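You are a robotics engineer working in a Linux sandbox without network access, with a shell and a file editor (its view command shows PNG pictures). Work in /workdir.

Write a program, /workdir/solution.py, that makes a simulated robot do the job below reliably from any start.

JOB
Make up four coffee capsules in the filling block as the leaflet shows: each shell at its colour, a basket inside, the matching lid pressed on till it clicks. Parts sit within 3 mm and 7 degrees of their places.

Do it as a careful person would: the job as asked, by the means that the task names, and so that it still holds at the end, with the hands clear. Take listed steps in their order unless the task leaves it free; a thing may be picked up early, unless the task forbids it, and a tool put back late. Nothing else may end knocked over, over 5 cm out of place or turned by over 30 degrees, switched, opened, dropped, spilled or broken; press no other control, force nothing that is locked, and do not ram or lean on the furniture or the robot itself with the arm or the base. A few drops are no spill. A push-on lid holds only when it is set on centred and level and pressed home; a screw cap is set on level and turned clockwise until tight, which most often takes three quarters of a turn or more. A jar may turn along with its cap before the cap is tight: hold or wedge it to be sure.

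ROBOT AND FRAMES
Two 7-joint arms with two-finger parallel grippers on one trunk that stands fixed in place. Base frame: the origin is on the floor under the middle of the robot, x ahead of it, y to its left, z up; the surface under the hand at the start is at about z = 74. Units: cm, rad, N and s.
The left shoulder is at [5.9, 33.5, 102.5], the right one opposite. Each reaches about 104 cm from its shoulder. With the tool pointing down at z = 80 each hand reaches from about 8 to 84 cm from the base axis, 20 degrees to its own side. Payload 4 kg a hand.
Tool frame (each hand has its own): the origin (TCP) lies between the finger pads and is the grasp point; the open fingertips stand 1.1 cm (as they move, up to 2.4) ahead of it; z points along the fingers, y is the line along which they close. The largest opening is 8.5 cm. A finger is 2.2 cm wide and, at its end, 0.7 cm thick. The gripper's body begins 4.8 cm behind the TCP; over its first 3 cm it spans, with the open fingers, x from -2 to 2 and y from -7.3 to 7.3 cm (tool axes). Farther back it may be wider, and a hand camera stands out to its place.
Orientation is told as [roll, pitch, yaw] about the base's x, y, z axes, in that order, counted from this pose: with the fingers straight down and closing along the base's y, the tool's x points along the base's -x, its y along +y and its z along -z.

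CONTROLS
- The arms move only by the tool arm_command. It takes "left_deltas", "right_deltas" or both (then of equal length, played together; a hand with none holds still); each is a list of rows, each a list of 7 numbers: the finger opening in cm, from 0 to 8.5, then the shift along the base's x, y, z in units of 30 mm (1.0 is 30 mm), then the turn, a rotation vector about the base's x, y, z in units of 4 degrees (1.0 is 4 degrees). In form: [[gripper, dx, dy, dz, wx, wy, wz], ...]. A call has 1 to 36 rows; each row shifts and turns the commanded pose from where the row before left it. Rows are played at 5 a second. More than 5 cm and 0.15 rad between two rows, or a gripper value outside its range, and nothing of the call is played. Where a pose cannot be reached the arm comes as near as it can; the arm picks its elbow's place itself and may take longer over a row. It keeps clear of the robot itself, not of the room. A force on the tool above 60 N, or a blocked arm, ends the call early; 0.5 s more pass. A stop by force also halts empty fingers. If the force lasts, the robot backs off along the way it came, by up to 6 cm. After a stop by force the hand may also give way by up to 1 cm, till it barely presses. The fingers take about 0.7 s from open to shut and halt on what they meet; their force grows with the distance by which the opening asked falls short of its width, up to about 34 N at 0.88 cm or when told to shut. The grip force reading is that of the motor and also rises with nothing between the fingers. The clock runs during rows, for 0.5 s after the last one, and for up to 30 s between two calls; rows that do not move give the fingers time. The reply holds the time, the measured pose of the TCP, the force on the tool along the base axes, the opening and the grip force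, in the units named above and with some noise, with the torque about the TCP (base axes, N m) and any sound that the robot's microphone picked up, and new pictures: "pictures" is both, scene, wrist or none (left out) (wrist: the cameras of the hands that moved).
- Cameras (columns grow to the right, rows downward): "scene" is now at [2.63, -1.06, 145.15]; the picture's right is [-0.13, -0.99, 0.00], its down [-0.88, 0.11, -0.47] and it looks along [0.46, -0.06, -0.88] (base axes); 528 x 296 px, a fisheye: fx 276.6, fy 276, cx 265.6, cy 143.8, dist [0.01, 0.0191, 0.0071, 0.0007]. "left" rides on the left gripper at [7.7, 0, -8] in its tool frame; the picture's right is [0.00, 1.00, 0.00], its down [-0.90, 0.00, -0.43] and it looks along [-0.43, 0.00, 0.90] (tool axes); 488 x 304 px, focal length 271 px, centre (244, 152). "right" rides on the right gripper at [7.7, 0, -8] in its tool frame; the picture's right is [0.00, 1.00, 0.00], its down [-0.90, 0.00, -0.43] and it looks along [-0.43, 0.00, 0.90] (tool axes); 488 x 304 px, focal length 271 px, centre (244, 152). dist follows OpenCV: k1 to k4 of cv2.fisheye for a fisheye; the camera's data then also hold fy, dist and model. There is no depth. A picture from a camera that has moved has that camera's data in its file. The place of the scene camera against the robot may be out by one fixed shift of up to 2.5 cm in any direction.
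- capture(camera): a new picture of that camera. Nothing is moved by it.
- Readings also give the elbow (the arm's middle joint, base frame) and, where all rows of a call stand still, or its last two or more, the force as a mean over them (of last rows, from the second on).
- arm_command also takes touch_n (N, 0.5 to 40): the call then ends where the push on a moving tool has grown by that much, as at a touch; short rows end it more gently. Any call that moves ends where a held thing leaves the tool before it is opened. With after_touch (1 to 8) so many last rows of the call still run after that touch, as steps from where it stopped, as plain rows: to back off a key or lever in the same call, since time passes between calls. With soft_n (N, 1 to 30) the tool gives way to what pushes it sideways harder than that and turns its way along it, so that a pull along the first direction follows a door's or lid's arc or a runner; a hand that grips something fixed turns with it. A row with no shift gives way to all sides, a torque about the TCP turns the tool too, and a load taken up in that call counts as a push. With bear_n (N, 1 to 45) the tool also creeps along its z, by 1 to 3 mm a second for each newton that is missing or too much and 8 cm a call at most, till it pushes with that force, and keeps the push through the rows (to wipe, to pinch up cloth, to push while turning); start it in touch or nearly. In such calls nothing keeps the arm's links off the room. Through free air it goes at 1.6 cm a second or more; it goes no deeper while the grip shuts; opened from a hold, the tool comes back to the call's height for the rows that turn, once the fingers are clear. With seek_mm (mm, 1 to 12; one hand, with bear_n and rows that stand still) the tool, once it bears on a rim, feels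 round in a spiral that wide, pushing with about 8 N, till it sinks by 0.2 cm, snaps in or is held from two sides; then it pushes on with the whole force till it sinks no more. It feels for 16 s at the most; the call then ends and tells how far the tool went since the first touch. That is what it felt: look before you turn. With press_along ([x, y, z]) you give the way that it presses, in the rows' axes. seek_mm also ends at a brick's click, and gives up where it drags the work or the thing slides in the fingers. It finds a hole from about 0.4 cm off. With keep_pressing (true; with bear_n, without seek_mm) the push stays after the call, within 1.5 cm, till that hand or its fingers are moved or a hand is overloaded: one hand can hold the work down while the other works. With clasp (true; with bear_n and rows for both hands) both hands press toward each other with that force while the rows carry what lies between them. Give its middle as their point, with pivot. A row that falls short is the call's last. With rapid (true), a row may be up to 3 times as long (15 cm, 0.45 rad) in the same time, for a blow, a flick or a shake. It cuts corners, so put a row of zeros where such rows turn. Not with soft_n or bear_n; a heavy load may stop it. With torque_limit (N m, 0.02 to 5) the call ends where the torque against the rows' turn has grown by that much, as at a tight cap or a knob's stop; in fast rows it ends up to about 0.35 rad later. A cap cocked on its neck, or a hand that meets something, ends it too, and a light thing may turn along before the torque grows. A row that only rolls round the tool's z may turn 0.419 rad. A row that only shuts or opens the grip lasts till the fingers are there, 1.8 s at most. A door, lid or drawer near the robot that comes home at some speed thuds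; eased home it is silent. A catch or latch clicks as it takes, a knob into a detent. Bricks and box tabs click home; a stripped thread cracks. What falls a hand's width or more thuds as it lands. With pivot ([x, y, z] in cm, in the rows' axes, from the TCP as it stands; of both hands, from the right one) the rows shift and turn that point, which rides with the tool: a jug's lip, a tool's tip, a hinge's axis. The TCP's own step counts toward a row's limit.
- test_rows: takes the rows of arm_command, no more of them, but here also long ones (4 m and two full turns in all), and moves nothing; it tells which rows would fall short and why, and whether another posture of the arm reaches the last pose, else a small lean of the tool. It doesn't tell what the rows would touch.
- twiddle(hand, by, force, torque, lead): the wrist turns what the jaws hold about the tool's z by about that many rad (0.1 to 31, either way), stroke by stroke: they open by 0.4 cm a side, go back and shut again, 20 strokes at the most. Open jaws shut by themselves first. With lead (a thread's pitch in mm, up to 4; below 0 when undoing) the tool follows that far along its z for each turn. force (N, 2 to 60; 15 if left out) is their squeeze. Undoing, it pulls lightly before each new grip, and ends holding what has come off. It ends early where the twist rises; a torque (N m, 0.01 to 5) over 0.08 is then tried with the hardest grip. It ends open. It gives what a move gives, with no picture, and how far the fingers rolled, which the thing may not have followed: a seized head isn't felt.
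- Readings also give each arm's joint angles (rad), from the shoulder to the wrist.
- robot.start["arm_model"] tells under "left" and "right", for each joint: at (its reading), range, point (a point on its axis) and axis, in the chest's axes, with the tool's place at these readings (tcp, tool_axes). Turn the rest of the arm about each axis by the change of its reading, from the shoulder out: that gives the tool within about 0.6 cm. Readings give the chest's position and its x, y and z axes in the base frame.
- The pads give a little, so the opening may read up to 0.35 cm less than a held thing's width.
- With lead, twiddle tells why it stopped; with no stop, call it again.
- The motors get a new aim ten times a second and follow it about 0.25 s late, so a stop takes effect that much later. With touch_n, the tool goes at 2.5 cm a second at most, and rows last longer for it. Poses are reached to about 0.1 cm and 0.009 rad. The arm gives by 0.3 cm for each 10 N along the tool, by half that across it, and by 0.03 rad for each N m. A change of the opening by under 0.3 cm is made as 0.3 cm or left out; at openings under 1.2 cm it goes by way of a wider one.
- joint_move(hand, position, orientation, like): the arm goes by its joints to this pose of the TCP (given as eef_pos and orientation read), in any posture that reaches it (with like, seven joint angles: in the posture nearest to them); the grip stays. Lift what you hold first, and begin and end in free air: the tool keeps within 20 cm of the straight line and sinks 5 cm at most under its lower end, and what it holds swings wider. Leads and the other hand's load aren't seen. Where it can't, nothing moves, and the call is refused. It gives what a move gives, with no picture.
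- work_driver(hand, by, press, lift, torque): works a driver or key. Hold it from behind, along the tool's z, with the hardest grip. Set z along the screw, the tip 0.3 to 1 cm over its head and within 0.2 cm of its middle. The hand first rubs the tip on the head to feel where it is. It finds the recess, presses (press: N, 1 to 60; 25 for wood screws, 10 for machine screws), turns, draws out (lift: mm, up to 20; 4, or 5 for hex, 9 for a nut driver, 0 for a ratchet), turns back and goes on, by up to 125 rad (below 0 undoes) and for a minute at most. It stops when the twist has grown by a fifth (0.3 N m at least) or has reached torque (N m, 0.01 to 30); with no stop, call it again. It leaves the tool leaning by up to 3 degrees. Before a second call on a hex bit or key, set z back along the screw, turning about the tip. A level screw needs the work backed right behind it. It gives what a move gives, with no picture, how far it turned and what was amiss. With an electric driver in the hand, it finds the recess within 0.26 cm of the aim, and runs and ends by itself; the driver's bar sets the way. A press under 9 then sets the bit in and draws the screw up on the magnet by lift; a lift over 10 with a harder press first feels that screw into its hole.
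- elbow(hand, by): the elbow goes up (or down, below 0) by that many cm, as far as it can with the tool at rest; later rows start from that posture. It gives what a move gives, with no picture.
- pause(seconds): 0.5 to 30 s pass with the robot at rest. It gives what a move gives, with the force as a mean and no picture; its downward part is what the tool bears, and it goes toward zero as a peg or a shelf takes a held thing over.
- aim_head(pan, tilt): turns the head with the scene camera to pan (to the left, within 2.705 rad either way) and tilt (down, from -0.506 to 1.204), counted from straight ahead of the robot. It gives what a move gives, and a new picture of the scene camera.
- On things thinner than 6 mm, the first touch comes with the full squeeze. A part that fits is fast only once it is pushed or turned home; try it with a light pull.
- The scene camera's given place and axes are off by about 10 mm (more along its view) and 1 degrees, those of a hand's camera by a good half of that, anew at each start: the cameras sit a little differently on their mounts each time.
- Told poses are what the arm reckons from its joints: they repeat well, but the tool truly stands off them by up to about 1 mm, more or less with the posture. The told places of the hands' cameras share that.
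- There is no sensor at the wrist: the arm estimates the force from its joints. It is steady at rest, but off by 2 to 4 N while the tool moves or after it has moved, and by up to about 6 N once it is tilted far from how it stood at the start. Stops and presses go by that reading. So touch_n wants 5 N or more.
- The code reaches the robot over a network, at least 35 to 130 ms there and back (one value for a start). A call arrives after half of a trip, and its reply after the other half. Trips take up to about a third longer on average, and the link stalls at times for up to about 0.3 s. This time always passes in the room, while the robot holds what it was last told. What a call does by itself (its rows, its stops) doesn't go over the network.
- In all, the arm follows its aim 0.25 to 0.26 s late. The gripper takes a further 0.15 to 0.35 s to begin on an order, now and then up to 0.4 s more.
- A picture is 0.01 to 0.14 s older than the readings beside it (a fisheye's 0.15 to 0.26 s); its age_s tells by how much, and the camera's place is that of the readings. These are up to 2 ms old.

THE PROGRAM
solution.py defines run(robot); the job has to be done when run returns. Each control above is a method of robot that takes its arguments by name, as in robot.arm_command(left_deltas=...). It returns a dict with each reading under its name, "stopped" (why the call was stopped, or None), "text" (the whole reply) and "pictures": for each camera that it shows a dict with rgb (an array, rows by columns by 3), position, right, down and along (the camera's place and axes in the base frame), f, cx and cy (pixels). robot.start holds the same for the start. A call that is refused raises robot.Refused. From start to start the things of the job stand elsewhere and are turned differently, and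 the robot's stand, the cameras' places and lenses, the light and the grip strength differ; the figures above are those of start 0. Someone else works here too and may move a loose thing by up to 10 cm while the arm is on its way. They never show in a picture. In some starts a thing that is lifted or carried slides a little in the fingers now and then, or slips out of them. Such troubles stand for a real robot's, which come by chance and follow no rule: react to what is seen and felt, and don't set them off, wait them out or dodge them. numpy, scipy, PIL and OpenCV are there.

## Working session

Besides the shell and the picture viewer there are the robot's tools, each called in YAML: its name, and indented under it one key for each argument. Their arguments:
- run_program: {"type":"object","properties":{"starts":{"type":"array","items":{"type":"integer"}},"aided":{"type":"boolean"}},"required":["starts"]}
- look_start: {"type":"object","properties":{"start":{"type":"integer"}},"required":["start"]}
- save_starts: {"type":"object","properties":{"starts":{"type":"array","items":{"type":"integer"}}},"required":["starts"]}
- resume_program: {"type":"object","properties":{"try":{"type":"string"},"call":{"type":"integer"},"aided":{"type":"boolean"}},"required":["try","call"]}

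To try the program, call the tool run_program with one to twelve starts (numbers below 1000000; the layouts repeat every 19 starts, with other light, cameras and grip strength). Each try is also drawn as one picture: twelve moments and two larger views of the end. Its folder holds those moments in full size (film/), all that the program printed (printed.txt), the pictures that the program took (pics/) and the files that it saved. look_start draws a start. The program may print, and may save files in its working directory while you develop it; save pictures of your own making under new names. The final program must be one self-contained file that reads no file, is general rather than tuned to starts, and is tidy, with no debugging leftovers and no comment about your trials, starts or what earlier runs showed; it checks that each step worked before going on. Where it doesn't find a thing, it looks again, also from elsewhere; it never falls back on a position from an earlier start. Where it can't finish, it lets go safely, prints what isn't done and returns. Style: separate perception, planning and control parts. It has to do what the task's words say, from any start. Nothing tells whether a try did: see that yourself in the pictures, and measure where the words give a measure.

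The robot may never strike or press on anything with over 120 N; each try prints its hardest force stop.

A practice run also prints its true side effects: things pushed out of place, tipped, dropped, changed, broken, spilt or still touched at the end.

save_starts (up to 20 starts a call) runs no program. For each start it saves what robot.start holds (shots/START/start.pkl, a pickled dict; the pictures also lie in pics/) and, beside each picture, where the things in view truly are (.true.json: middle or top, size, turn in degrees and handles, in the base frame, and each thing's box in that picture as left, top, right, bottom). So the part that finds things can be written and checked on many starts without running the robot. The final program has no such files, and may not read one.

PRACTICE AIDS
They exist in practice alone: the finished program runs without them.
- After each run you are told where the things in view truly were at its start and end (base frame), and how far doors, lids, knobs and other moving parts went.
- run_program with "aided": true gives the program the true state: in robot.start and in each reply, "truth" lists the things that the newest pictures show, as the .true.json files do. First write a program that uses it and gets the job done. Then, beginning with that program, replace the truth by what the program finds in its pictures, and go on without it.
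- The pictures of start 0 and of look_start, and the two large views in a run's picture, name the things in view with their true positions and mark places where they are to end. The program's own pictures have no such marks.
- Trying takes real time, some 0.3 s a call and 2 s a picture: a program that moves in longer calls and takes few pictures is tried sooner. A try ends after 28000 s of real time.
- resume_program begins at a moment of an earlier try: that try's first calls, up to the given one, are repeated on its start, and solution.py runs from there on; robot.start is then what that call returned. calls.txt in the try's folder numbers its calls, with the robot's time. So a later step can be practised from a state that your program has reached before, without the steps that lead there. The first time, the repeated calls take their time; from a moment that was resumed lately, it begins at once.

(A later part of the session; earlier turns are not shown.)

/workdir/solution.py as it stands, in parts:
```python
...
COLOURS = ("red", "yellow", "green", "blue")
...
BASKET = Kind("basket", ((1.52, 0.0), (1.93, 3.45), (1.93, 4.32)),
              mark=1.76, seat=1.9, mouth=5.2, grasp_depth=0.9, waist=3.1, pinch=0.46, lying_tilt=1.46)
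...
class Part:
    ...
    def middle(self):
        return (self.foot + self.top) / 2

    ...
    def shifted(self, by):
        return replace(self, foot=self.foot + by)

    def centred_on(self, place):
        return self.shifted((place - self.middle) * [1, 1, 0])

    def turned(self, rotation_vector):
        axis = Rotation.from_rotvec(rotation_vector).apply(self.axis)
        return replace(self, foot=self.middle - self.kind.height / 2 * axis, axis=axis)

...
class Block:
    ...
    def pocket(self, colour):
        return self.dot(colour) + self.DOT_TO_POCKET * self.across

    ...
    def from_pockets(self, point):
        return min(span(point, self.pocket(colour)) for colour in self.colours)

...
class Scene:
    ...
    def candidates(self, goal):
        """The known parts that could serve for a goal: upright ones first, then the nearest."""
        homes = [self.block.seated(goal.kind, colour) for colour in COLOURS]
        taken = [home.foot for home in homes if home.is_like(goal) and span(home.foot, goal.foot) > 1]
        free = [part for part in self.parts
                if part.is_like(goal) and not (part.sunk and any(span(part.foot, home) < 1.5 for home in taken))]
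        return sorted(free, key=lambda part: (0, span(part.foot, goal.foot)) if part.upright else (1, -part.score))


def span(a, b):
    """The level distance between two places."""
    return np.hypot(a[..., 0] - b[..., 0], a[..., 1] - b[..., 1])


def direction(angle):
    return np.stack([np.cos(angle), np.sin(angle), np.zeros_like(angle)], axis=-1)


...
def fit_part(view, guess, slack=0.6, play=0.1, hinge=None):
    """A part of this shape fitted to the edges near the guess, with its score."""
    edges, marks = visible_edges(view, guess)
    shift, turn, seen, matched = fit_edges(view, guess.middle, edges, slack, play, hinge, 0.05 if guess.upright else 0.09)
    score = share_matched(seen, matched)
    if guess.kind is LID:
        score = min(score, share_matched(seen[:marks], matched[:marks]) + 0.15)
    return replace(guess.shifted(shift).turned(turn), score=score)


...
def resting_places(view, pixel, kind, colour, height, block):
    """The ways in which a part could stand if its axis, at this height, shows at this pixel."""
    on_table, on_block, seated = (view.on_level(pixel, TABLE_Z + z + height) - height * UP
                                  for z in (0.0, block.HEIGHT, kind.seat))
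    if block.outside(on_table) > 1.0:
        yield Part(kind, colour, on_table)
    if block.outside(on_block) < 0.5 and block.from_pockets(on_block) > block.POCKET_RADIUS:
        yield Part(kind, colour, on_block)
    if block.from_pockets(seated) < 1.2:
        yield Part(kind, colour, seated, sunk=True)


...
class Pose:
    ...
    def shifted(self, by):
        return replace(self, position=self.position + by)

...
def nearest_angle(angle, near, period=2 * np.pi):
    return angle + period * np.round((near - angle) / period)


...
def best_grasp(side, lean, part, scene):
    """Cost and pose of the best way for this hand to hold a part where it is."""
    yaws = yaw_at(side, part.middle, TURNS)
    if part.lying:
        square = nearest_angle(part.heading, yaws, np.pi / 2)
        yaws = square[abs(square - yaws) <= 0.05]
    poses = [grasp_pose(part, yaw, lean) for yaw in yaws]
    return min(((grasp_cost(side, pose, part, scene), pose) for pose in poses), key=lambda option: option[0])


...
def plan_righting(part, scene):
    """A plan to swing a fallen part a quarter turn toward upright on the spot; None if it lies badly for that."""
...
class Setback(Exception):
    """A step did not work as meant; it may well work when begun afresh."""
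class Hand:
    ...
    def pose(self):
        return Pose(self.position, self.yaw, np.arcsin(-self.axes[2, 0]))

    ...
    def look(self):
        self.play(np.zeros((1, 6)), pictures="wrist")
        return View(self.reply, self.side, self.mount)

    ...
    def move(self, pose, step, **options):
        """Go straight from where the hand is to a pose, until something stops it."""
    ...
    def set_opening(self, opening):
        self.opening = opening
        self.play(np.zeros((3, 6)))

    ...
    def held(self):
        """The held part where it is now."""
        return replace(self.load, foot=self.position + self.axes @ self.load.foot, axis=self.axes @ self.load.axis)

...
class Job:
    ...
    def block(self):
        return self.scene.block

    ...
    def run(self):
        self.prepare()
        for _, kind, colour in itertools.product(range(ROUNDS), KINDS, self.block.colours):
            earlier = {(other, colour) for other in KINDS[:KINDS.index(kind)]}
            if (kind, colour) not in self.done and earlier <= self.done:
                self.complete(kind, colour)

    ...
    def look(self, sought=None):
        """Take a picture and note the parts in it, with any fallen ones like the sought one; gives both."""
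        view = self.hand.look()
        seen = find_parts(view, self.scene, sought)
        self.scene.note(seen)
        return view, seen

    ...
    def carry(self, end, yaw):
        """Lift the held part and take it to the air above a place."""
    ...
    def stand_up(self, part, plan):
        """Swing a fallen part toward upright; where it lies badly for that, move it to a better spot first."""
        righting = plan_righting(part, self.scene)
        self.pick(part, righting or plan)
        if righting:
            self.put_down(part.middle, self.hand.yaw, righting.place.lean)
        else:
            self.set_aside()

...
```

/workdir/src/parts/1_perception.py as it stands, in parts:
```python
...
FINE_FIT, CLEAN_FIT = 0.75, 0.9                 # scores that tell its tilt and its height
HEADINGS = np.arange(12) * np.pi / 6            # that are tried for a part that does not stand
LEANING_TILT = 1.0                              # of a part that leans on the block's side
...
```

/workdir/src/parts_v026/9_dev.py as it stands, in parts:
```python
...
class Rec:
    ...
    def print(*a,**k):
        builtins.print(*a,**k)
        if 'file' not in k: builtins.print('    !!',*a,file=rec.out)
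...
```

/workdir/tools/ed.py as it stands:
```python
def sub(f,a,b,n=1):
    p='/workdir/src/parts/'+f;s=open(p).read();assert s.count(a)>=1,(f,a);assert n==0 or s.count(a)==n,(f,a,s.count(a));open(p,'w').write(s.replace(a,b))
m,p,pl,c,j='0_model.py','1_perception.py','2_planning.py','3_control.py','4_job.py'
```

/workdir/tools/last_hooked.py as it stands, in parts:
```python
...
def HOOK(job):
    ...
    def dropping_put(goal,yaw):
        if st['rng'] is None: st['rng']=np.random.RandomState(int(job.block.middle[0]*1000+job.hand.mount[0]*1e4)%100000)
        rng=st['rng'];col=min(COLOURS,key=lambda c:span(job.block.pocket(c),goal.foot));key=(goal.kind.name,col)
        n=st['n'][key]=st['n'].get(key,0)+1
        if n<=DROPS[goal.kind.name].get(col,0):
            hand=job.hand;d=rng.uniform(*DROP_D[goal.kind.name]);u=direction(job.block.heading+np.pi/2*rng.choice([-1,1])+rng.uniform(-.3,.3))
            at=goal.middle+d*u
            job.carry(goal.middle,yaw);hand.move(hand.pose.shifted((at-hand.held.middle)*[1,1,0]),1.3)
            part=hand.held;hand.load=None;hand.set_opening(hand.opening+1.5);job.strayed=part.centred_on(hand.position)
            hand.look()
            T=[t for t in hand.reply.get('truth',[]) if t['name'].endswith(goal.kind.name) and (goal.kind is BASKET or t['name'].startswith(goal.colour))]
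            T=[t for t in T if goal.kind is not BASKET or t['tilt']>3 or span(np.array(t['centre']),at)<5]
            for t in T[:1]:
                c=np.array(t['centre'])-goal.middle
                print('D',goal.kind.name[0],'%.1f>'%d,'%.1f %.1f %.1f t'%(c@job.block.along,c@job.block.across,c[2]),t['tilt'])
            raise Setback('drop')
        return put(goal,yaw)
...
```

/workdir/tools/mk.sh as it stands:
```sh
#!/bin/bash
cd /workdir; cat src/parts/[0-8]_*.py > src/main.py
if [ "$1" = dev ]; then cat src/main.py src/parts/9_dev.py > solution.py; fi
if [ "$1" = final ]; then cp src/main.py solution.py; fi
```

```bash
cd /workdir && python3 - <<'E'
import sys;sys.path[:0]=['tools']
from ed import *
sub(p,'''    return replace(guess.shifted(shift).turned(turn), score=score)
''','''    return replace(guess.shifted(shift).turned(turn), score=score - FREE_TILT_TOLL * guess.propped)
''')
sub(p,'''HEADINGS = np''','''FREE_TILT_TOLL = 0.15                           # off the score of a fit that may tilt at will
HEADINGS = np''')
sub(m,'''        """The known parts that could serve for a goal: upright ones first, then the nearest."""''',
'''        """The known parts that could serve for a goal: those in the way, the nearest upright ones, fallen ones."""
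        def rank(part):
            if part.upright and not part.propped:
                return 1, span(part.foot, goal.foot)
            return 0 if part.propped else 2, -part.score
''')
sub(m,'''key=lambda part: (0, span(part.foot, goal.foot)) if part.upright else (1, -part.score))''','key=rank)')
sub(pl,'''        square = nearest_angle(part.heading, yaws, np.pi / 2)''','''        square = nearest_angle(part.heading, yaws, np.pi if part.propped else np.pi / 2)''')
sub(j,'''        righting = plan_righting(part, self.scene)
''','''        righting = None if part.propped else plan_righting(part, self.scene)
''')
E
cat > tools/hook4.py <<'E'
def HOOK(job):
    put=job.put;st={'rng':None,'n':{}}
    def dropping_put(goal,yaw):
        if st['rng'] is None: st['rng']=np.random.RandomState(int(job.block.middle[0]*1000+job.hand.mount[0]*1e4)%100000)
        rng=st['rng'];col=min(COLOURS,key=lambda c:span(job.block.pocket(c),goal.foot));key=(goal.kind.name,col)
        n=st['n'][key]=st['n'].get(key,0)+1
        if n<=DROPS[goal.kind.name].get(col,0):
            hand=job.hand;d=rng.uniform(*DROP_D[goal.kind.name]);u=direction(job.block.heading+np.pi/2*rng.choice([-1,1])+rng.uniform(-.3,.3))
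            at=goal.middle+d*u
            job.carry(goal.middle,yaw);hand.move(hand.pose.shifted((at-hand.held.middle)*[1,1,0]),1.3)
            part=hand.held;hand.load=None;hand.set_opening(hand.opening+1.5);job.strayed=part.centred_on(hand.position)
            hand.look()
            T=[t for t in hand.reply.get('truth',[]) if t['name'].endswith(goal.kind.name) and (goal.kind is BASKET or t['name'].startswith(goal.colour))]
            T=sorted(T,key=lambda t:span(np.array(t['centre']),at)-20*(t['tilt']>3))
            for t in T[:1]:
                c=np.array(t['centre'])-goal.middle
                print('D',col[0],goal.kind.name[0],'%.1f>'%d,'%.1f %.1f %.1f t'%(c@job.block.along,c@job.block.across,c[2]),t['tilt'])
            raise Setback('drop')
        return put(goal,yaw)
    job.put=dropping_put
    import builtins
    op=builtins.print
    def quiet(*a,**k):
        if 'file' in k or not any(w in str(a[0]) for w in (': drop','askew')): op(*a,**k)
    builtins.print=quiet
A=dict.fromkeys(COLOURS,1);DROPS={'shell':A,'basket':A,'lid':A};DROP_D={'shell':(.8,1.8),'basket':(.6,2.4),'lid':(.6,2.4)}
E
tools/mk.sh dev; cat tools/hook4.py >> solution.py; python3 -m py_compile solution.py
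```

```text
(no output)
```

run_program:
  starts: [8,9,10]
  aided: true

```text
start 8: the program ran to its end; ended at 1554 s after 827 calls; force stops 0; side effects: none; picture: runs/027_start8/film.png
truly, at the start (base frame, cm): filling block middle [52.9, -0.6, 75.7], turned -89.0 degrees; red capsule shell middle [65.4, 14.6, 75.8], turned 44.0 degrees; filled coffee basket middle [68.4, 6.1, 76.2], turned -94.0 degrees; yellow capsule shell middle [37.2, 10.4, 75.8], turned 167.0 degrees; filled coffee basket middle [68.4, -2.3, 76.2], turned -44.0 degrees; green capsule shell middle [46.6, 20.7, 75.8], turned -110.0 degrees; filled coffee basket middle [61.9, 3.6, 76.2], turned -172.0 degrees; blue capsule shell middle [59.5, 31.5, 75.8], turned 169.0 degrees; filled coffee basket middle [65.5, -13.4, 76.2], turned -24.0 degrees; red capsule lid middle [39.1, -35.4, 75.0], turned -97.0 degrees; yellow capsule lid middle [58.1, -39.2, 75.0], turned 57.0 degrees; green capsule lid middle [40.9, -23.0, 75.0], turned 23.0 degrees; blue capsule lid middle [53.6, -25.6, 75.0], turned 176.0 degrees
truly, at the end (base frame, cm): filling block middle [52.9, -0.6, 75.7], turned -89.0 degrees; filled coffee basket middle [53.6, -11.9, 78.0], turned 20.0 degrees; green capsule shell middle [53.3, -4.3, 77.4], turned 169.0 degrees; blue capsule shell middle [53.6, -11.8, 77.4], turned 162.0 degrees; filled coffee basket middle [53.3, -4.3, 78.0], turned 13.0 degrees; red capsule lid middle [52.9, 10.6, 79.6], turned 17.0 degrees; yellow capsule lid middle [53.1, 3.1, 79.6], turned -88.0 degrees; green capsule lid middle [53.3, -4.3, 79.8], turned -106.0 degrees; blue capsule lid middle [53.6, -11.9, 79.8], turned 97.0 degrees
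D r s 1.5> 0.2 -0.2 0.9 t 37
shell of the yellow capsule: the shell is not between the fingers
D g s 0.9> 0.2 0.3 0.9 t 38
D b s 1.3> 0.1 0.2 0.9 t 37
D r b 0.7> 0.2 -0.2 -0.1 t 0
D y b 1.9> 1.6 16.3 -2.0 t 180
D g b 1.6> -6.1 16.4 -2.0 t 180
basket of the blue capsule: the basket is not between the fingers
D r l 1.5> -0.1 -6.1 -3.1 t 90
D y l 0.8> 2.5 8.3 -4.7 t 180
D g l 0.8> -0.3 -10.6 -4.7 t 180
D b l 1.7> -1.9 -8.3 -4.7 t 180
lid of the blue capsule: it did not come down on the table
all four capsules are made up
calls 828 sim 1553.4 cpu 133

start 9: the program ran to its end; ended at 1612 s after 787 calls; force stops 0; side effects: none; picture: runs/027_start9/film.png
truly, at the start (base frame, cm): filling block middle [54.2, -5.3, 75.7], turned -87.0 degrees; red capsule shell middle [68.3, 15.8, 75.8], turned -28.0 degrees; filled coffee basket middle [76.3, 5.2, 76.2], turned 32.0 degrees; yellow capsule shell middle [39.4, 6.9, 75.8], turned -154.0 degrees; filled coffee basket middle [74.4, -2.4, 76.2], turned 17.0 degrees; green capsule shell middle [56.1, 32.8, 75.8], turned -69.0 degrees; filled coffee basket middle [64.7, -17.7, 76.2], turned 143.0 degrees; blue capsule shell middle [43.5, 25.7, 75.8], turned -110.0 degrees; filled coffee basket middle [74.7, -8.9, 76.2], turned -2.0 degrees; red capsule lid middle [51.5, -41.5, 75.0], turned 42.0 degrees; yellow capsule lid middle [73.0, -27.9, 75.0], turned 99.0 degrees; green capsule lid middle [60.5, -34.4, 75.0], turned 0.0 degrees; blue capsule lid middle [74.0, -17.4, 75.0], turned -41.0 degrees
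truly, at the end (base frame, cm): filling block middle [54.2, -5.3, 75.7], turned -87.0 degrees; blue capsule shell middle [57.0, -16.8, 79.2], turned -157.0 degrees; filled coffee basket middle [37.2, 11.3, 75.8], turned -19.0 degrees; red capsule lid middle [53.7, 5.9, 79.6], turned 167.0 degrees; yellow capsule lid middle [54.4, -1.6, 79.8], turned -170.0 degrees; green capsule lid middle [54.6, -9.0, 79.6], turned -81.0 degrees; blue capsule lid middle [74.0, -17.4, 75.0], turned -41.0 degrees
D r s 1.1> 0.2 -0.1 0.9 t 35
D y s 0.9> 0.1 -0.2 0.8 t 35
D g s 1.3> 0.1 0.4 0.8 t 36
D b s 1.8> 0.4 1.9 1.8 t 0
shell of the blue capsule: it was not found within reach
D r b 1.2> 0.0 -0.2 1.9 t 38
basket of the red capsule: it is no longer where it was seen
D y b 1.2> -0.0 0.2 -0.1 t 0
D g b 1.2> 0.0 0.4 2.0 t 41
D r l 2.1> 0.7 -8.9 -4.7 t 180
D y l 0.7> -0.1 -1.7 0.2 t 46
D g l 2.4> -1.0 -9.1 -4.7 t 180
shell of the blue capsule: it was not found within reach
not done: shell of the blue capsule, basket of the blue capsule, lid of the blue capsule
calls 788 sim 1611.6 cpu 178

start 10: the program ran to its end; ended at 2232 s after 1137 calls; force stops 0; side effects: none; picture: runs/027_start10/film.png
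truly, at the start (base frame, cm): filling block middle [51.0, 4.5, 75.7], turned -90.0 degrees; red capsule shell middle [63.6, 24.2, 75.8], turned -172.0 degrees; filled coffee basket middle [61.9, 5.1, 76.2], turned -1.0 degrees; yellow capsule shell middle [55.0, 28.7, 75.8], turned 6.0 degrees; filled coffee basket middle [61.4, 11.7, 76.2], turned -4.0 degrees; green capsule shell middle [65.2, 36.8, 75.8], turned 132.0 degrees; filled coffee basket middle [65.3, -5.1, 76.2], turned 98.0 degrees; blue capsule shell middle [38.0, 28.8, 75.8], turned -89.0 degrees; filled coffee basket middle [66.3, -16.1, 76.2], turned -134.0 degrees; red capsule lid middle [42.7, -28.1, 75.0], turned 145.0 degrees; yellow capsule lid middle [66.5, -37.1, 75.0], turned 45.0 degrees; green capsule lid middle [39.1, -14.9, 75.0], turned -94.0 degrees; blue capsule lid middle [52.0, -20.2, 75.0], turned -165.0 degrees; leaflet middle [89.0, -0.2, 87.3], turned -85.0 degrees
truly, at the end (base frame, cm): filling block middle [51.0, 4.5, 75.7], turned -90.0 degrees; red capsule shell middle [51.4, 15.8, 77.4], turned -135.0 degrees; yellow capsule shell middle [51.3, 8.2, 77.4], turned 72.0 degrees; filled coffee basket middle [51.4, -6.8, 78.0], turned 0.0 degrees; green capsule shell middle [51.3, 0.8, 77.4], turned 44.0 degrees; blue capsule shell middle [51.3, -6.7, 77.4], turned -109.0 degrees; red capsule lid middle [51.4, 15.8, 79.6], turned -79.0 degrees; yellow capsule lid middle [51.3, 8.2, 79.6], turned -176.0 degrees; green capsule lid middle [51.3, 0.9, 79.8], turned 148.0 degrees; blue capsule lid middle [51.3, -6.7, 79.6], turned 24.0 degrees
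D r s 1.7> 0.3 1.8 1.8 t 0
shell of the red capsule: it was not found within reach
D y s 1.1> 0.2 0.3 0.9 t 37
D g s 1.4> 0.2 -0.2 0.8 t 30
D b s 1.7> -0.1 1.5 1.8 t 0
shell of the blue capsule: it is no longer where it was seen
shell of the blue capsule: it was not found within reach
D y b 2.0> -2.3 16.9 -2.3 t 84
basket of the green capsule: the basket is not between the fingers
D y l 2.3> -0.9 7.8 -4.7 t 180
D g l 2.2> 1.1 8.6 -4.7 t 180
shell of the blue capsule: it is no longer where it was seen
shell of the blue capsule: it is no longer where it was seen
D r b 1.1> 5.3 16.8 -2.3 t 84
D b b 0.9> 0.3 0.5 2.1 t 49
D r l 1.6> -0.8 -6.6 -3.2 t 124
D b l 1.3> 1.6 -8.7 -4.7 t 180
all four capsules are made up
calls 1138 sim 2231.6 cpu 270
```

```bash
cd /workdir && T=runs/027_start8/trace.txt; for pat in "did not come down" "the shell is not between" "the basket is not between"; do n=$(grep -n "$pat" $T | head -1 | cut -d: -f1); sed -n "$((n-9)),$((n+4))p" $T | cut -c1-200; echo; done
```

```text
    L 0.07 None
785 1485.7 blue lid pick/still_there/look r [37.06, -15.69, 77.64] [0.002, -0.606, -1.032] F [-0.3, 0.4, 1.9] gap 6.47 0.0  
    M still_there lid score 0.96 moved [-0.01  0.06  0.05] tilt 91.1 err [ 0.   -0.09 -0.01] 90
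786 1487.3 blue lid pick/grip/set_opening r [37.07, -15.69, 77.65] [0.002, -0.606, -1.032] F [-0.3, 0.5, 2.0] gap 5.05 27.8  
787 1489.2 blue lid put_down/carry/go r [37.0, -15.69, 85.04] [0.002, -0.606, -1.032] F [0.1, 0.6, 2.8] gap 5.05 28.0  
788 1490.0 blue lid put_down/carry/go r [36.99, -15.69, 85.01] [0.002, -0.606, -1.032] F [0.2, 0.6, 2.6] gap 5.05 28.2  
789 1493.4 blue lid stand_up/put_down/go r [37.95, -17.15, 84.72] [-0.002, 0.977, -1.032] F [-0.7, 0.9, 2.5] gap 5.05 27.6  
790 1495.1 blue lid put_down/lower/lower r [37.88, -17.11, 82.83] [-0.002, 0.975, -1.031] F [-1.3, 1.1, 2.1] gap 3.8 0.0 stopped in row 7 (right hand): the held thing left the tool; the comma 
    L 7.41 lid
    !! lid of the blue capsule: it did not come down on the table
791 1496.0 blue lid put_down/carry/go r [37.88, -17.12, 83.14] [-0.003, 0.975, -1.033] F [-0.9, 0.8, 2.3] gap 3.8 0.1  
792 1498.7 blue lid let_go/unfold r [37.92, -17.14, 96.04] [-0.001, 0.972, -1.033] F [-3.1, 0.3, 2.3] gap 3.8 0.0  
793 1502.3 blue lid let_go/unfold r [44.0, -28.01, 108.04] [0.002, 0.0, 0.001] F [0.4, -0.6, 1.2] gap 3.8 0.0  
794 1504.1 blue lid choose_part/travel/go r [34.31, -18.93, 99.95] [-0.002, 0.002, 0.173] F [-1.6, 0.3, 2.0] gap 8.48 0.0  

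112 209.6 yellow shell pick/go l [37.21, 10.6, 80.48] [-0.003, -0.002, -0.14] F [1.3, -1.0, -0.2] gap 6.53 0.1  
113 210.4 yellow shell pick/still_there/look l [37.2, 10.6, 80.48] [-0.003, -0.003, -0.138] F [1.5, -1.1, -0.2] gap 6.53 0.1  
    M still_there shell score 0.93 moved [-0.02 -0.02  0.01] tilt 0.0 err [-0.01  0.17  0.02] 0
114 212.9 yellow shell pick/lower/lower l [37.25, 10.56, 78.11] [-0.004, -0.003, -0.129] F [1.2, 0.2, 1.1] gap 6.53 0.1  
    L 0.07 None
115 213.9 yellow shell pick/still_there/look l [37.26, 10.54, 78.13] [-0.002, 0.006, -0.127] F [1.3, -1.1, 0.0] gap 6.53 0.1  
    M still_there shell score 0.90 moved [ 0.03  0.02 -0.  ] tilt 0.0 err [0.02 0.19 0.02] 0
116 216.1 yellow shell pick/grip/set_opening l [37.26, 10.53, 78.14] [-0.004, 0.006, -0.127] F [0.7, -0.4, 3.7] gap 5.02 8.1  
117 218.0 yellow shell carry/go l [37.2, 10.58, 85.54] [-0.002, 0.004, -0.127] F [1.1, -1.2, 0.6] gap 4.65 0.1 stopped in row 6 (left hand): the held thing left the tool; the comman 
    !! shell of the yellow capsule: the shell is not between the fingers
118 219.8 yellow shell choose_part/travel/go l [33.89, 12.96, 100.09] [-0.003, -0.002, -0.335] F [2.3, -1.6, 1.0] gap 8.51 0.1  
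119 220.7 yellow shell choose_part/look/look l [33.92, 12.95, 100.04] [-0.003, 0.002, -0.333] F [1.9, -0.4, -0.5] gap 8.51 0.0  
    P ['gr.l [ 40.9 -22.8  75. ] 1.00', 're.s [52.8 10.8 77.4] 0.97', 'ye.s [37.2 10.8 75.8] 0.96', 'bl.s [59.5 31.6 75.8] 0.92', 'gr.s [46.6 20.8 75.8] 0.77', 'br.b [61.8  3.7 76.1] 0.76']
120 225.8 yellow shell look_at_pocket/travel/go l [53.11, 2.98, 85.98] [0.003, 0.0, 0.626] F [1.6, 0.0, 2.0] gap 6.53 0.0  

400 753.9 blue basket pick/go l [36.4, 15.19, 81.38] [-0.002, 0.002, -0.039] F [1.6, -0.2, 1.6] gap 5.28 0.1  
401 754.7 blue basket pick/still_there/look l [36.41, 15.21, 81.36] [-0.002, 0.002, -0.039] F [1.6, -1.9, 1.0] gap 5.28 0.0  
    M still_there basket score 0.85 moved [-0.02  0.01 -0.  ] tilt 0.5 err [ 0.07  0.18 -0.03] 0
402 756.5 blue basket pick/lower/lower l [36.36, 15.27, 79.59] [0.007, -0.002, -0.039] F [1.6, -1.7, 1.4] gap 5.28 0.0  
    L -0.05 None
403 757.4 blue basket pick/still_there/look l [36.38, 15.28, 79.61] [0.007, -0.004, -0.037] F [1.6, -1.7, 1.3] gap 5.28 0.0  
    M still_there basket score 0.84 moved [ 0.02 -0.02 -0.  ] tilt 0.5 err [ 0.09  0.16 -0.03] 0
404 759.2 blue basket pick/grip/set_opening l [36.38, 15.28, 79.63] [0.007, -0.004, -0.037] F [1.6, -1.6, 1.5] gap 3.89 17.9  
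405 760.7 blue basket carry/go l [36.37, 15.27, 85.33] [-0.005, -0.004, -0.037] F [2.1, -1.8, 2.0] gap 3.37 0.1 stopped in row 5 (left hand): the held thing left the tool; the comman 
    !! basket of the blue capsule: the basket is not between the fingers
406 761.5 blue basket travel/rise/go l [36.33, 15.27, 86.03] [-0.004, -0.004, -0.037] F [1.9, -1.0, -0.8] gap 3.37 0.1  
407 763.1 blue basket choose_part/travel/go l [32.93, 17.33, 99.93] [0.007, -0.001, -0.239] F [1.7, -1.9, 1.6] gap 8.51 0.1  
408 763.9 blue basket choose_part/look/look l [32.92, 17.33, 99.89] [0.009, 0.003, -0.239] F [1.9, -1.9, 2.4] gap 8.51 0.0  
    P ['br.b [52.8 10.8 78.1] 0.93', 'br.b [36.3 15.3 76.2] 0.82', 'br.b [52.9  3.3 78.1] 0.78']
```

```bash
cd /workdir && T=runs/027_start9/trace.txt; n=$(grep -n "no longer where" $T | head -1 | cut -d: -f1); sed -n "$((n-12)),$((n+10))p" $T | cut -c1-260
```

```text
    !! basket of the red capsule: drop
325 676.2 red basket choose_part/travel/go r [51.29, 3.66, 100.0] [0.004, -0.002, 0.381] F [0.4, -0.2, 0.1] gap 8.53 0.0  
326 677.0 red basket choose_part/look/look r [51.29, 3.66, 100.0] [0.004, -0.002, 0.381] F [0.6, -0.2, -0.1] gap 8.53 0.1  
    P ['ye.s [54.2 -1.7 77.4] 0.99', 'gr.s [54.7 -9.1 77.4] 0.99', 'bl.l [ 74.  -17.3  75. ] 0.96', 'br.b [74.6 -8.9 76.2] 0.79', 'br.b [52.8  5.6 78.1] 0.63', 'br.b [76.1  5.2 76.2] 0.61']
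327 684.8 red basket park/travel/go r [35.98, -47.98, 99.98] [0.0, 0.002, -0.743] F [-0.9, 0.2, 1.7] gap 8.53 0.0  
328 688.6 red basket look_at_pocket/travel/go l [53.88, 5.82, 86.04] [0.005, 0.005, -0.024] F [-0.1, 2.8, 0.3] gap 6.52 0.0  
329 689.5 red basket look_at_pocket/look/look l [53.85, 5.83, 86.08] [0.002, 0.002, -0.024] F [0.0, 2.8, 0.4] gap 6.48 0.1  
    P ['ye.s [54.1 -1.6 77.4] 0.95', 'gr.s [54.6 -9.1 77.4] 0.74']
    M in_place basket score 0.48 moved [-0.32 -0.69  0.02] tilt 0.0
330 691.2 red basket pick/travel/go l [52.8, 5.6, 86.02] [0.0, -0.005, -0.038] F [1.0, 1.1, 0.8] gap 5.29 0.1  
331 692.0 red basket pick/look/look l [52.79, 5.6, 86.0] [0.0, -0.005, -0.038] F [1.2, 1.2, 0.7] gap 5.29 0.0  
    P ['ye.s [54.1 -1.6 77.4] 0.98', 'gr.s [54.5 -9.1 77.4] 0.75']
    !! basket of the red capsule: it is no longer where it was seen
332 694.1 red basket choose_part/travel/go l [49.32, 7.57, 100.0] [0.0, 0.002, -0.236] F [-0.2, -0.6, 0.6] gap 8.5 0.1  
333 694.9 red basket choose_part/look/look l [49.33, 7.57, 100.0] [0.001, 0.004, -0.236] F [-0.4, -0.8, 0.7] gap 8.5 0.1  
    P ['ye.s [54.2 -1.6 77.4] 0.97', 'gr.s [54.5 -9.  77.4] 0.81', 'br.b [76.2  5.2 76.2] 0.70', 'br.b [53.4  5.9 80.1] 0.72 t38 h-158', 'br.b [74.6 -8.9 76.2] 0.62']
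334 698.5 red basket pick/travel/go l [52.86, 5.57, 85.98] [0.002, -0.002, 0.377] F [0.4, 1.4, 0.9] gap 5.29 0.1  
335 699.3 red basket pick/look/look l [52.87, 5.62, 86.03] [0.0, -0.004, 0.375] F [0.5, 1.6, 0.4] gap 5.29 0.0  
    P ['ye.s [54.1 -1.6 77.4] 0.99', 'br.b [53.   5.7 79.8] 0.85']
336 700.4 red basket stand_up/pick/go l [52.91, 5.72, 85.93] [0.0, -0.004, 0.367] F [0.0, 0.9, 0.9] gap 5.29 0.1  
337 701.2 red basket stand_up/pick/go l [53.0, 5.57, 85.03] [0.005, 0.001, 0.367] F [-1.4, 1.0, -0.9] gap 5.33 0.0  
338 702.1 red basket pick/still_there/look l [53.01, 5.62, 85.04] [0.005, 0.001, 0.367] F [-1.2, 0.9, -1.1] gap 5.29 0.1  
    M still_there basket score 0.85 moved [-0.01  0.18  0.03] tilt 23.1 err [-0.55  0.03 -0.17] 38
```

```bash
cd /workdir && python3 - <<'E'
import sys;sys.path[:0]=['tools']
from ed import *
sub(p,'''block.from_pockets(on_block) > block.POCKET_RADIUS:''','''block.from_pockets(on_block) > 1.2:''')
sub(j,'''KINDS, self.block.colours):''','''KINDS, 2 * self.block.colours):''')
E
sed -i "s/^A=dict.*/A=dict.fromkeys(COLOURS,1);DROPS={'shell':A,'basket':A,'lid':A};DROP_D={'shell':(1.3,5.),'basket':(1.,5.),'lid':(.3,5.)}/" tools/hook4.py
tools/mk.sh dev; cat tools/hook4.py >> solution.py; python3 -m py_compile solution.py
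```

```text
(no output)
```

run_program:
  starts: [9,11,12,13,14]
  aided: true

```text
start 9: the program ran to its end; ended at 1897 s after 998 calls; force stops 0; side effects: none; picture: runs/028_start9/film.png
truly, at the start (base frame, cm): filling block middle [54.2, -5.3, 75.7], turned -87.0 degrees; red capsule shell middle [68.3, 15.8, 75.8], turned -28.0 degrees; filled coffee basket middle [76.3, 5.2, 76.2], turned 32.0 degrees; yellow capsule shell middle [39.4, 6.9, 75.8], turned -154.0 degrees; filled coffee basket middle [74.4, -2.4, 76.2], turned 17.0 degrees; green capsule shell middle [56.1, 32.8, 75.8], turned -69.0 degrees; filled coffee basket middle [64.7, -17.7, 76.2], turned 143.0 degrees; blue capsule shell middle [43.5, 25.7, 75.8], turned -110.0 degrees; filled coffee basket middle [74.7, -8.9, 76.2], turned -2.0 degrees; red capsule lid middle [51.5, -41.5, 75.0], turned 42.0 degrees; yellow capsule lid middle [73.0, -27.9, 75.0], turned 99.0 degrees; green capsule lid middle [60.5, -34.4, 75.0], turned 0.0 degrees; blue capsule lid middle [74.0, -17.4, 75.0], turned -41.0 degrees
truly, at the end (base frame, cm): filling block middle [54.2, -5.3, 75.7], turned -87.0 degrees; yellow capsule shell middle [54.3, -1.5, 77.4], turned -140.0 degrees; filled coffee basket middle [55.1, -16.5, 78.0], turned -83.0 degrees; green capsule shell middle [54.7, -9.1, 77.4], turned -94.0 degrees; filled coffee basket middle [54.7, -9.1, 78.0], turned 59.0 degrees; blue capsule shell middle [55.1, -16.5, 77.4], turned -167.0 degrees; filled coffee basket middle [54.3, -1.5, 78.0], turned -11.0 degrees; red capsule lid middle [53.8, 5.8, 79.6], turned -158.0 degrees; yellow capsule lid middle [54.3, -1.5, 79.6], turned 16.0 degrees; green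 capsule lid middle [54.7, -9.1, 79.6], turned -122.0 degrees; blue capsule lid middle [55.1, -16.5, 79.6], turned -142.0 degrees
D r s 1.7> -0.2 -1.7 1.8 t 0
D y s 4.7> -0.9 -8.2 -1.6 t 0
D g s 3.8> 0.1 3.8 1.8 t 0
D b s 1.5> 0.0 0.4 0.9 t 40
D r b 2.6> -0.6 -22.3 -2.0 t 180
D y b 2.3> -1.2 -13.4 -2.0 t 180
basket of the green capsule: it is no longer where it was seen
D g b 2.1> -1.5 -8.4 -2.3 t 84
D b b 2.6> 0.3 11.5 -2.3 t 84
D r l 3.5> 0.0 -9.8 -4.6 t 180
D y l 2.9> 1.2 -8.9 -4.6 t 180
D g l 3.4> -2.1 13.4 -4.6 t 180
D b l 1.0> 1.3 -6.6 -3.1 t 125
all four capsules are made up
calls 999 sim 1896.7 cpu 154

start 11: the program ran to its end; ended at 1762 s after 925 calls; force stops 0; side effects: none; picture: runs/028_start11/film.png
truly, at the start (base frame, cm): filling block middle [49.5, 7.8, 75.7], turned -93.0 degrees; red capsule shell middle [45.7, 30.0, 75.8], turned 36.0 degrees; filled coffee basket middle [69.1, 25.3, 76.2], turned 11.0 degrees; yellow capsule shell middle [29.8, 15.1, 75.8], turned -158.0 degrees; filled coffee basket middle [66.7, 18.2, 76.2], turned -27.0 degrees; green capsule shell middle [62.0, 32.5, 75.8], turned -161.0 degrees; filled coffee basket middle [60.3, 17.7, 76.2], turned 81.0 degrees; blue capsule shell middle [56.5, 48.8, 75.8], turned -47.0 degrees; filled coffee basket middle [65.7, 6.1, 76.2], turned 37.0 degrees; red capsule lid middle [31.2, -21.8, 75.0], turned 154.0 degrees; yellow capsule lid middle [62.9, -25.8, 75.0], turned 123.0 degrees; green capsule lid middle [26.0, -2.0, 75.0], turned -97.0 degrees; blue capsule lid middle [63.1, -14.4, 75.0], turned -104.0 degrees; leaflet middle [84.6, 10.9, 87.3], turned -94.0 degrees
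truly, at the end (base frame, cm): filling block middle [49.5, 7.8, 75.7], turned -93.0 degrees; red capsule shell middle [50.6, 19.0, 77.4], turned 86.0 degrees; filled coffee basket middle [49.1, -3.4, 78.0], turned 106.0 degrees; blue capsule shell middle [49.1, -3.4, 77.4], turned -107.0 degrees; red capsule lid middle [50.6, 19.0, 79.6], turned -142.0 degrees; yellow capsule lid middle [50.0, 11.5, 79.6], turned -21.0 degrees; green capsule lid middle [49.7, 4.1, 79.6], turned -36.0 degrees; blue capsule lid middle [49.1, -3.4, 79.6], turned 137.0 degrees
D r s 3.8> -0.0 3.7 1.8 t 0
D y s 1.9> -0.0 -1.8 1.8 t 0
D g s 4.1> -0.6 4.0 1.8 t 0
D b s 2.8> 0.1 2.8 1.8 t 0
shell of the blue capsule: it is not seen in its place
D r b 1.3> -0.2 -0.4 2.1 t 44
basket of the red capsule: the shell is no longer in its place
D y b 3.8> 1.8 6.8 -2.3 t 84
D g b 2.0> -5.7 6.7 -2.3 t 84
basket of the green capsule: it is no longer where it was seen
basket of the blue capsule: the basket is not between the fingers
D b b 4.1> -10.7 -18.7 -2.0 t 180
basket of the blue capsule: the shell is no longer in its place
D y l 3.8> 1.5 12.2 -4.6 t 180
D g l 0.4> 0.0 1.1 0.5 t 36
lid of the green capsule: it is not seen in its place
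basket of the blue capsule: it is no longer where it was seen
lid of the red capsule: the lid is not between the fingers
D b l 2.0> -0.2 -8.7 -4.6 t 180
all four capsules are made up
calls 926 sim 1762.0 cpu 160

start 12: the program ran to its end; ended at 2004 s after 1104 calls; force stops 0; side effects: none; picture: runs/028_start12/film.png
truly, at the start (base frame, cm): filling block middle [53.4, 0.3, 75.7], turned -95.0 degrees; red capsule shell middle [57.5, 23.3, 75.8], turned -120.0 degrees; filled coffee basket middle [66.5, 12.2, 76.2], turned 103.0 degrees; yellow capsule shell middle [45.6, 27.1, 75.8], turned 93.0 degrees; filled coffee basket middle [74.6, 15.7, 76.2], turned 162.0 degrees; green capsule shell middle [65.7, 30.0, 75.8], turned 110.0 degrees; filled coffee basket middle [68.0, 6.0, 76.2], turned -86.0 degrees; blue capsule shell middle [45.8, 39.0, 75.8], turned 9.0 degrees; filled coffee basket middle [74.6, -5.5, 76.2], turned 17.0 degrees; red capsule lid middle [43.2, -27.6, 75.0], turned 19.0 degrees; yellow capsule lid middle [62.6, -34.7, 75.0], turned -132.0 degrees; green capsule lid middle [38.6, -17.4, 75.0], turned 97.0 degrees; blue capsule lid middle [72.2, -21.7, 75.0], turned 92.0 degrees
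truly, at the end (base frame, cm): filling block middle [53.4, 0.3, 75.7], turned -95.0 degrees; red capsule shell middle [54.6, 11.6, 77.4], turned -56.0 degrees; yellow capsule shell middle [54.0, 4.0, 77.4], turned -134.0 degrees; green capsule shell middle [53.4, -3.5, 77.4], turned 45.0 degrees; red capsule lid middle [54.6, 11.6, 79.6], turned -124.0 degrees; yellow capsule lid middle [54.0, 4.0, 79.6], turned 1.0 degrees; green capsule lid middle [53.4, -3.5, 79.6], turned -57.0 degrees; blue capsule lid middle [52.8, -10.9, 79.6], turned -17.0 degrees
D r s 2.9> -0.6 2.9 1.8 t 0
D y s 4.3> -0.2 7.9 -1.2 t 77
shell of the green capsule: the shell is not between the fingers
D b s 4.5> -0.5 -4.4 1.8 t 0
D r b 4.8> 27.2 -7.4 -2.3 t 84
basket of the yellow capsule: it has moved
D y b 3.9> 19.9 -7.3 -2.3 t 84
D g b 1.3> 0.0 0.1 -0.1 t 0
D b b 2.3> 1.1 -10.4 -2.0 t 180
basket of the blue capsule: the basket is not between the fingers
D r l 2.0> 1.5 9.3 -4.7 t 180
lid of the red capsule: it has moved
lid of the red capsule: it has moved
lid of the red capsule: it has moved
lid of the red capsule: it has moved
lid of the red capsule: it is no longer where it was seen
D y l 2.5> -2.2 8.3 -4.7 t 180
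D g l 4.7> 0.1 10.2 -4.7 t 180
D b l 3.3> -1.2 7.8 -4.7 t 180
lid of the red capsule: it has moved
lid of the red capsule: it has moved
lid of the red capsule: it has moved
all four capsules are made up
calls 1105 sim 2003.7 cpu 179

start 13: the program ran to its end; ended at 1431 s after 806 calls; force stops 0; side effects: none; picture: runs/028_start13/film.png
truly, at the start (base frame, cm): filling block middle [52.5, 9.5, 75.7], turned -92.0 degrees; red capsule shell middle [57.0, 32.6, 75.8], turned -106.0 degrees; filled coffee basket middle [66.0, 28.0, 76.2], turned -108.0 degrees; yellow capsule shell middle [31.2, 26.6, 75.8], turned 23.0 degrees; filled coffee basket middle [62.6, 19.1, 76.2], turned -175.0 degrees; green capsule shell middle [40.4, 27.5, 75.8], turned -34.0 degrees; filled coffee basket middle [65.2, 8.5, 76.2], turned 100.0 degrees; blue capsule shell middle [49.4, 52.8, 75.8], turned 67.0 degrees; filled coffee basket middle [63.1, -10.9, 76.2], turned -114.0 degrees; red capsule lid middle [42.1, -20.9, 75.0], turned -107.0 degrees; yellow capsule lid middle [51.8, -28.3, 75.0], turned 48.0 degrees; green capsule lid middle [35.9, -1.2, 75.0], turned -161.0 degrees; blue capsule lid middle [51.0, -12.1, 75.0], turned 160.0 degrees
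truly, at the end (base frame, cm): filling block middle [52.5, 9.5, 75.7], turned -92.0 degrees; red capsule shell middle [53.2, 20.7, 77.4], turned -51.0 degrees; yellow capsule shell middle [53.0, 13.4, 77.4], turned 155.0 degrees; filled coffee basket middle [52.6, -1.6, 78.0], turned 85.0 degrees; blue capsule shell middle [52.5, -1.7, 77.4], turned -65.0 degrees; red capsule lid middle [53.2, 20.8, 79.8], turned 15.0 degrees; yellow capsule lid middle [53.0, 13.4, 79.8], turned 155.0 degrees; green capsule lid middle [52.7, 5.8, 79.6], turned 90.0 degrees; blue capsule lid middle [52.6, -1.6, 79.8], turned 56.0 degrees
D r s 3.3> -0.2 -3.3 1.8 t 0
D y s 5.0> -3.9 19.7 -1.6 t 0
D g s 4.4> 2.9 -22.2 -1.6 t 0
D b s 1.4> -0.1 0.2 0.8 t 36
D r b 3.9> -1.2 -10.2 -1.9 t 0
D y b 2.2> -7.6 0.1 -0.1 t 0
D g b 3.5> -7.5 0.1 -0.1 t 0
D b b 4.9> 0.2 -7.1 -1.9 t 0
D r l 4.1> -1.1 8.3 -4.7 t 180
lid of the yellow capsule: the lid is not between the fingers
D g l 2.6> 1.2 7.9 -4.7 t 180
lid of the green capsule: it has moved
lid of the green capsule: it is no longer where it was seen
D b l 4.7> 0.3 10.7 -4.7 t 180
all four capsules are made up
calls 807 sim 1430.7 cpu 131

start 14: the program ran to its end; ended at 2008 s after 1033 calls; force stops 0; side effects: none; picture: runs/028_start14/film.png
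truly, at the start (base frame, cm): filling block middle [52.2, 5.0, 75.7], turned -90.0 degrees; red capsule shell middle [59.7, 31.3, 75.8], turned 1.0 degrees; filled coffee basket middle [62.6, 15.4, 76.2], turned 57.0 degrees; yellow capsule shell middle [41.8, 19.6, 75.8], turned -58.0 degrees; filled coffee basket middle [62.2, 6.8, 76.2], turned -101.0 degrees; green capsule shell middle [52.6, 46.7, 75.8], turned 64.0 degrees; filled coffee basket middle [61.3, -3.1, 76.2], turned -86.0 degrees; blue capsule shell middle [36.3, 34.7, 75.8], turned 25.0 degrees; filled coffee basket middle [70.2, 8.3, 76.2], turned 109.0 degrees; red capsule lid middle [46.6, -23.1, 75.0], turned 178.0 degrees; yellow capsule lid middle [48.6, -31.2, 75.0], turned 72.0 degrees; green capsule lid middle [36.8, -2.8, 75.0], turned -7.0 degrees; blue capsule lid middle [62.8, -22.1, 75.0], turned 157.0 degrees; leaflet middle [86.2, 5.8, 87.3], turned -94.0 degrees
truly, at the end (base frame, cm): filling block middle [52.2, 5.0, 75.7], turned -90.0 degrees; yellow capsule shell middle [52.5, 8.8, 77.4], turned 20.0 degrees; green capsule shell middle [52.5, 1.3, 77.4], turned 12.0 degrees; filled coffee basket middle [52.6, -6.4, 78.0], turned -48.0 degrees; blue capsule shell middle [52.6, -6.3, 77.4], turned -6.0 degrees; red capsule lid middle [52.5, 16.2, 79.6], turned -167.0 degrees; yellow capsule lid middle [52.5, 8.8, 79.6], turned 124.0 degrees; green capsule lid middle [52.5, 1.3, 79.6], turned -90.0 degrees; blue capsule lid middle [52.6, -6.3, 79.6], turned 60.0 degrees
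D r s 1.8> -0.4 -1.8 1.8 t 0
D y s 2.6> -0.5 -2.6 1.8 t 0
shell of the yellow capsule: it has moved
D g s 3.0> -0.6 3.0 1.8 t 0
D b s 3.8> -1.3 -3.9 1.8 t 0
D r b 4.6> -0.9 9.6 -2.0 t 180
D y b 2.8> -8.3 9.6 -2.0 t 180
D g b 4.0> 21.9 -9.0 -2.3 t 84
basket of the blue capsule: it is no longer where it was seen
basket of the blue capsule: it is no longer where it was seen
basket of the blue capsule: it was not found within reach
basket of the blue capsule: it was not found within reach
D r l 1.5> 8.7 21.3 -4.7 t 179
D y l 0.3> 0.0 -0.0 0.1 t 0
D g l 3.2> 2.6 10.4 -4.7 t 180
lid of the green capsule: it did not come down on the table
D b b 1.5> -0.1 -0.3 2.0 t 40
basket of the blue capsule: it is no longer where it was seen
D b l 1.0> 0.2 -9.9 -4.7 t 180
all four capsules are made up
calls 1034 sim 2008.0 cpu 252
```

```bash
cd /workdir && T=runs/028_start12/trace.txt; grep -n -B1 "lid of the red capsule: it has moved" $T | grep "M " | cut -c1-160; n=$(grep -n "lid of the red capsule: it has moved" $T | head -1 | cut -d: -f1); sed -n "$((n-10)),$((n))p" $T | cut -c1-230; echo; T=runs/028_start11/trace.txt; for pat in "blue capsule: it is not seen" "red capsule: the shell is no" "blue capsule: the shell is no" "green capsule: it is not seen"; do n=$(grep -n "$pat" $T | head -1 | cut -d: -f1); sed -n "$((n-8)),$((n))p" $T | cut -c1-200; echo; done
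```

```text
924-    M still_there lid score 0.00 moved [-0.02 -0.01  0.03] tilt 90.5 err [-0.07 -0.16 -0.07] 90
940-    M still_there lid score 0.00 moved [-0.04 -0.02  0.03] tilt 91.1 err [-0.11 -0.16 -0.06] 90
977-    M still_there lid score 0.40 moved [ 0.01 -0.01 -0.  ] tilt 91.1 err [-0.04  0.22 -0.1 ] 90
993-    M still_there lid score 0.15 moved [-0.    0.06  0.03] tilt 91.1 err [-0.05  0.29 -0.06] 90
1459-    M still_there lid score 0.40 moved [0.03 0.03 0.01] tilt 91.1 err [-0.07  0.13 -0.1 ] 90
1471-    M still_there lid score 0.48 moved [ 0.02 -0.01 -0.  ] tilt 91.1 err [-0.08  0.12 -0.09] 90
1513-    M still_there lid score 0.00 moved [-0.04 -0.01  0.04] tilt 91.1 err [-0.12 -0.06 -0.05] 90
637 1145.9 red lid pick/look/look l [38.45, 15.71, 86.09] [-0.005, -0.6, 1.093] F [-2.2, -0.1, 0.7] gap 6.53 0.0  
    P ['re.l [38.7 16.1 76.5] 0.99 t91 h-119']
638 1146.8 red lid stand_up/pick/go l [38.4, 15.49, 86.0] [-0.005, -0.601, 1.075] F [-2.0, -1.6, 0.4] gap 6.53 0.1  
639 1147.8 red lid stand_up/pick/go l [38.42, 15.53, 81.79] [0.005, -0.6, 1.07] F [-0.1, -0.1, 0.9] gap 6.53 0.0  
640 1148.5 red lid pick/still_there/look l [38.43, 15.55, 81.76] [0.005, -0.599, 1.07] F [-0.1, 0.2, 0.7] gap 6.53 0.0  
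    M still_there lid score 1.00 moved [ 0.01  0.01 -0.02] tilt 90.5 err [-0.05 -0.15 -0.1 ] 90
641 1152.1 red lid pick/lower/lower l [38.46, 15.52, 77.57] [-0.005, -0.602, 1.077] F [-1.2, 0.4, 1.1] gap 6.53 0.0  
    L 0.06 None
642 1152.9 red lid pick/still_there/look l [38.47, 15.51, 77.6] [-0.006, -0.6, 1.077] F [-1.2, 0.3, 1.0] gap 6.53 0.1  
    M still_there lid score 0.00 moved [-0.02 -0.01  0.03] tilt 90.5 err [-0.07 -0.16 -0.07] 90
    !! lid of the red capsule: it has moved

288 507.8 blue shell put/lower/lower r [48.95, -3.27, 79.73] [0.0, -0.008, -0.592] F [-0.6, -1.1, 0.3] gap 4.88 9.1  
    L -0.01 shell
289 509.5 blue shell put/release/set_opening r [48.95, -3.27, 79.73] [-0.005, -0.002, -0.592] F [-1.3, 0.1, 0.1] gap 6.09 0.1  
290 510.8 blue shell travel/rise/go r [48.96, -3.31, 86.05] [0.007, -0.002, -0.59] F [-1.0, -0.2, -1.3] gap 6.09 0.1  
291 512.1 blue shell look_at_pocket/travel/go r [49.12, -3.44, 85.98] [-0.005, -0.002, -0.59] F [-1.0, 0.0, -1.5] gap 6.53 0.0  
292 513.0 blue shell look_at_pocket/look/look r [49.11, -3.44, 85.97] [-0.005, -0.002, -0.59] F [-0.9, -0.1, -1.6] gap 6.53 0.0  
    P ['gr.s [49.6  4.1 77.4] 0.92']
    M in_place shell score 0.00 moved [-0.04  0.06 -0.06] tilt 0.0 err [-0.04 -0.01 -0.06] 0
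    !! shell of the blue capsule: it is not seen in its place

314 553.2 red basket choose_part/travel/go l [48.05, 20.22, 100.03] [0.0, -0.006, -0.005] F [0.8, 0.3, -1.0] gap 8.52 0.2  
315 554.0 red basket choose_part/look/look l [48.07, 20.2, 100.02] [0.002, -0.004, -0.005] F [0.8, 0.1, -1.0] gap 8.52 0.0  
    P ['ye.s [50.1 11.6 77.4] 0.85', 'bl.s [49.1 -3.3 77.4] 0.77', 'br.b [65.7  6.2 76.2] 0.74', 'gr.s [49.6  4.2 77.4] 0.74', 'br.b [66.8 18.2 76.2] 0.70', 'br.b [69.4 25.3 76.2] 0.68']
316 558.9 red basket look_at_pocket/travel/go l [50.43, 18.91, 85.91] [0.006, 0.003, 0.581] F [2.0, -1.5, 0.9] gap 6.53 0.0  
317 559.8 red basket look_at_pocket/look/look l [50.42, 18.95, 85.99] [0.004, 0.002, 0.58] F [1.5, -1.7, 1.1] gap 6.53 0.1  
    P ['ye.s [50.1 11.6 77.4] 0.92']
    M in_place basket score 0.00 moved [ 0.13 -0.55 -0.  ] tilt 0.0
    M in_place shell score 0.00 moved [0.17 0.04 0.01] tilt 0.0 err [-0.01 -0.08  0.  ] 0
    !! basket of the red capsule: the shell is no longer in its place

505 942.7 blue basket choose_part/look/look r [41.79, -6.14, 99.98] [-0.005, -0.002, 0.354] F [0.3, -0.5, -1.3] gap 8.52 0.1  
    P ['br.b [49.8  4.1 78. ] 0.95', 'ye.l [ 62.8 -25.9  75. ] 0.95', 're.s [50.6 18.8 77.4] 0.89', 'br.b [44.9 -3.7 79.6] 0.83', 'bl.s [49.1 -3.5 77.4] 0.78', 'br.b [31.1  8.1 76.2] 0.78 t180 h0']
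506 950.8 blue basket park/travel/go r [35.9, -47.99, 100.0] [-0.004, 0.007, -0.747] F [-1.3, 1.4, -0.3] gap 8.52 0.1  
507 955.4 blue basket look_at_pocket/travel/go l [49.11, -3.52, 85.85] [0.0, -0.002, -0.211] F [1.6, -1.2, -1.0] gap 6.53 0.1  
508 956.3 blue basket look_at_pocket/look/look l [49.12, -3.48, 85.89] [0.0, -0.004, -0.211] F [1.8, -1.2, -0.9] gap 6.53 0.0  
    P ['bl.l [ 63.2 -14.4  75. ] 0.99', 'br.b [49.8  4.1 78. ] 0.95', 'br.b [45.  -3.7 79.6] 0.85']
    M in_place basket score 0.00 moved [-0.29  0.18  0.02] tilt 0.0
    M in_place shell score 0.50 moved [ 0.03  0.1  -0.08] tilt 0.0 err [ 0.02  0.03 -0.08] 0
    !! basket of the blue capsule: the shell is no longer in its place

673 1285.7 green lid put/lower/lower l [49.72, 4.15, 81.25] [0.0, 0.0, -0.094] F [1.2, 0.6, 0.5] gap 5.03 34.4  
    L 0.09 lid
674 1287.2 green lid put/release/set_opening l [49.74, 4.13, 81.16] [0.0, 0.0, -0.087] F [1.4, 0.0, -0.8] gap 6.15 0.1  
675 1288.2 green lid travel/rise/go l [49.72, 4.18, 86.07] [-0.002, -0.002, -0.086] F [2.1, -0.5, -1.3] gap 6.15 0.1  
676 1289.6 green lid look_at_pocket/travel/go l [49.61, 4.04, 85.94] [0.0, -0.002, -0.096] F [2.5, -0.7, -0.8] gap 6.56 0.0  
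677 1290.5 green lid look_at_pocket/look/look l [49.61, 4.04, 85.94] [0.0, -0.002, -0.096] F [2.5, -0.6, -0.7] gap 6.56 0.1  
    P ['ye.l [50.  11.5 79.7] 0.98', 'br.b [45.  -3.6 79.6] 0.86', 're.s [50.7 19.  77.3] 0.82']
    M in_place lid score 0.00 moved [-0.06  0.    0.04] tilt 0.0 err [ 0.14  0.01 -0.11] 0
    !! lid of the green capsule: it is not seen in its place
```

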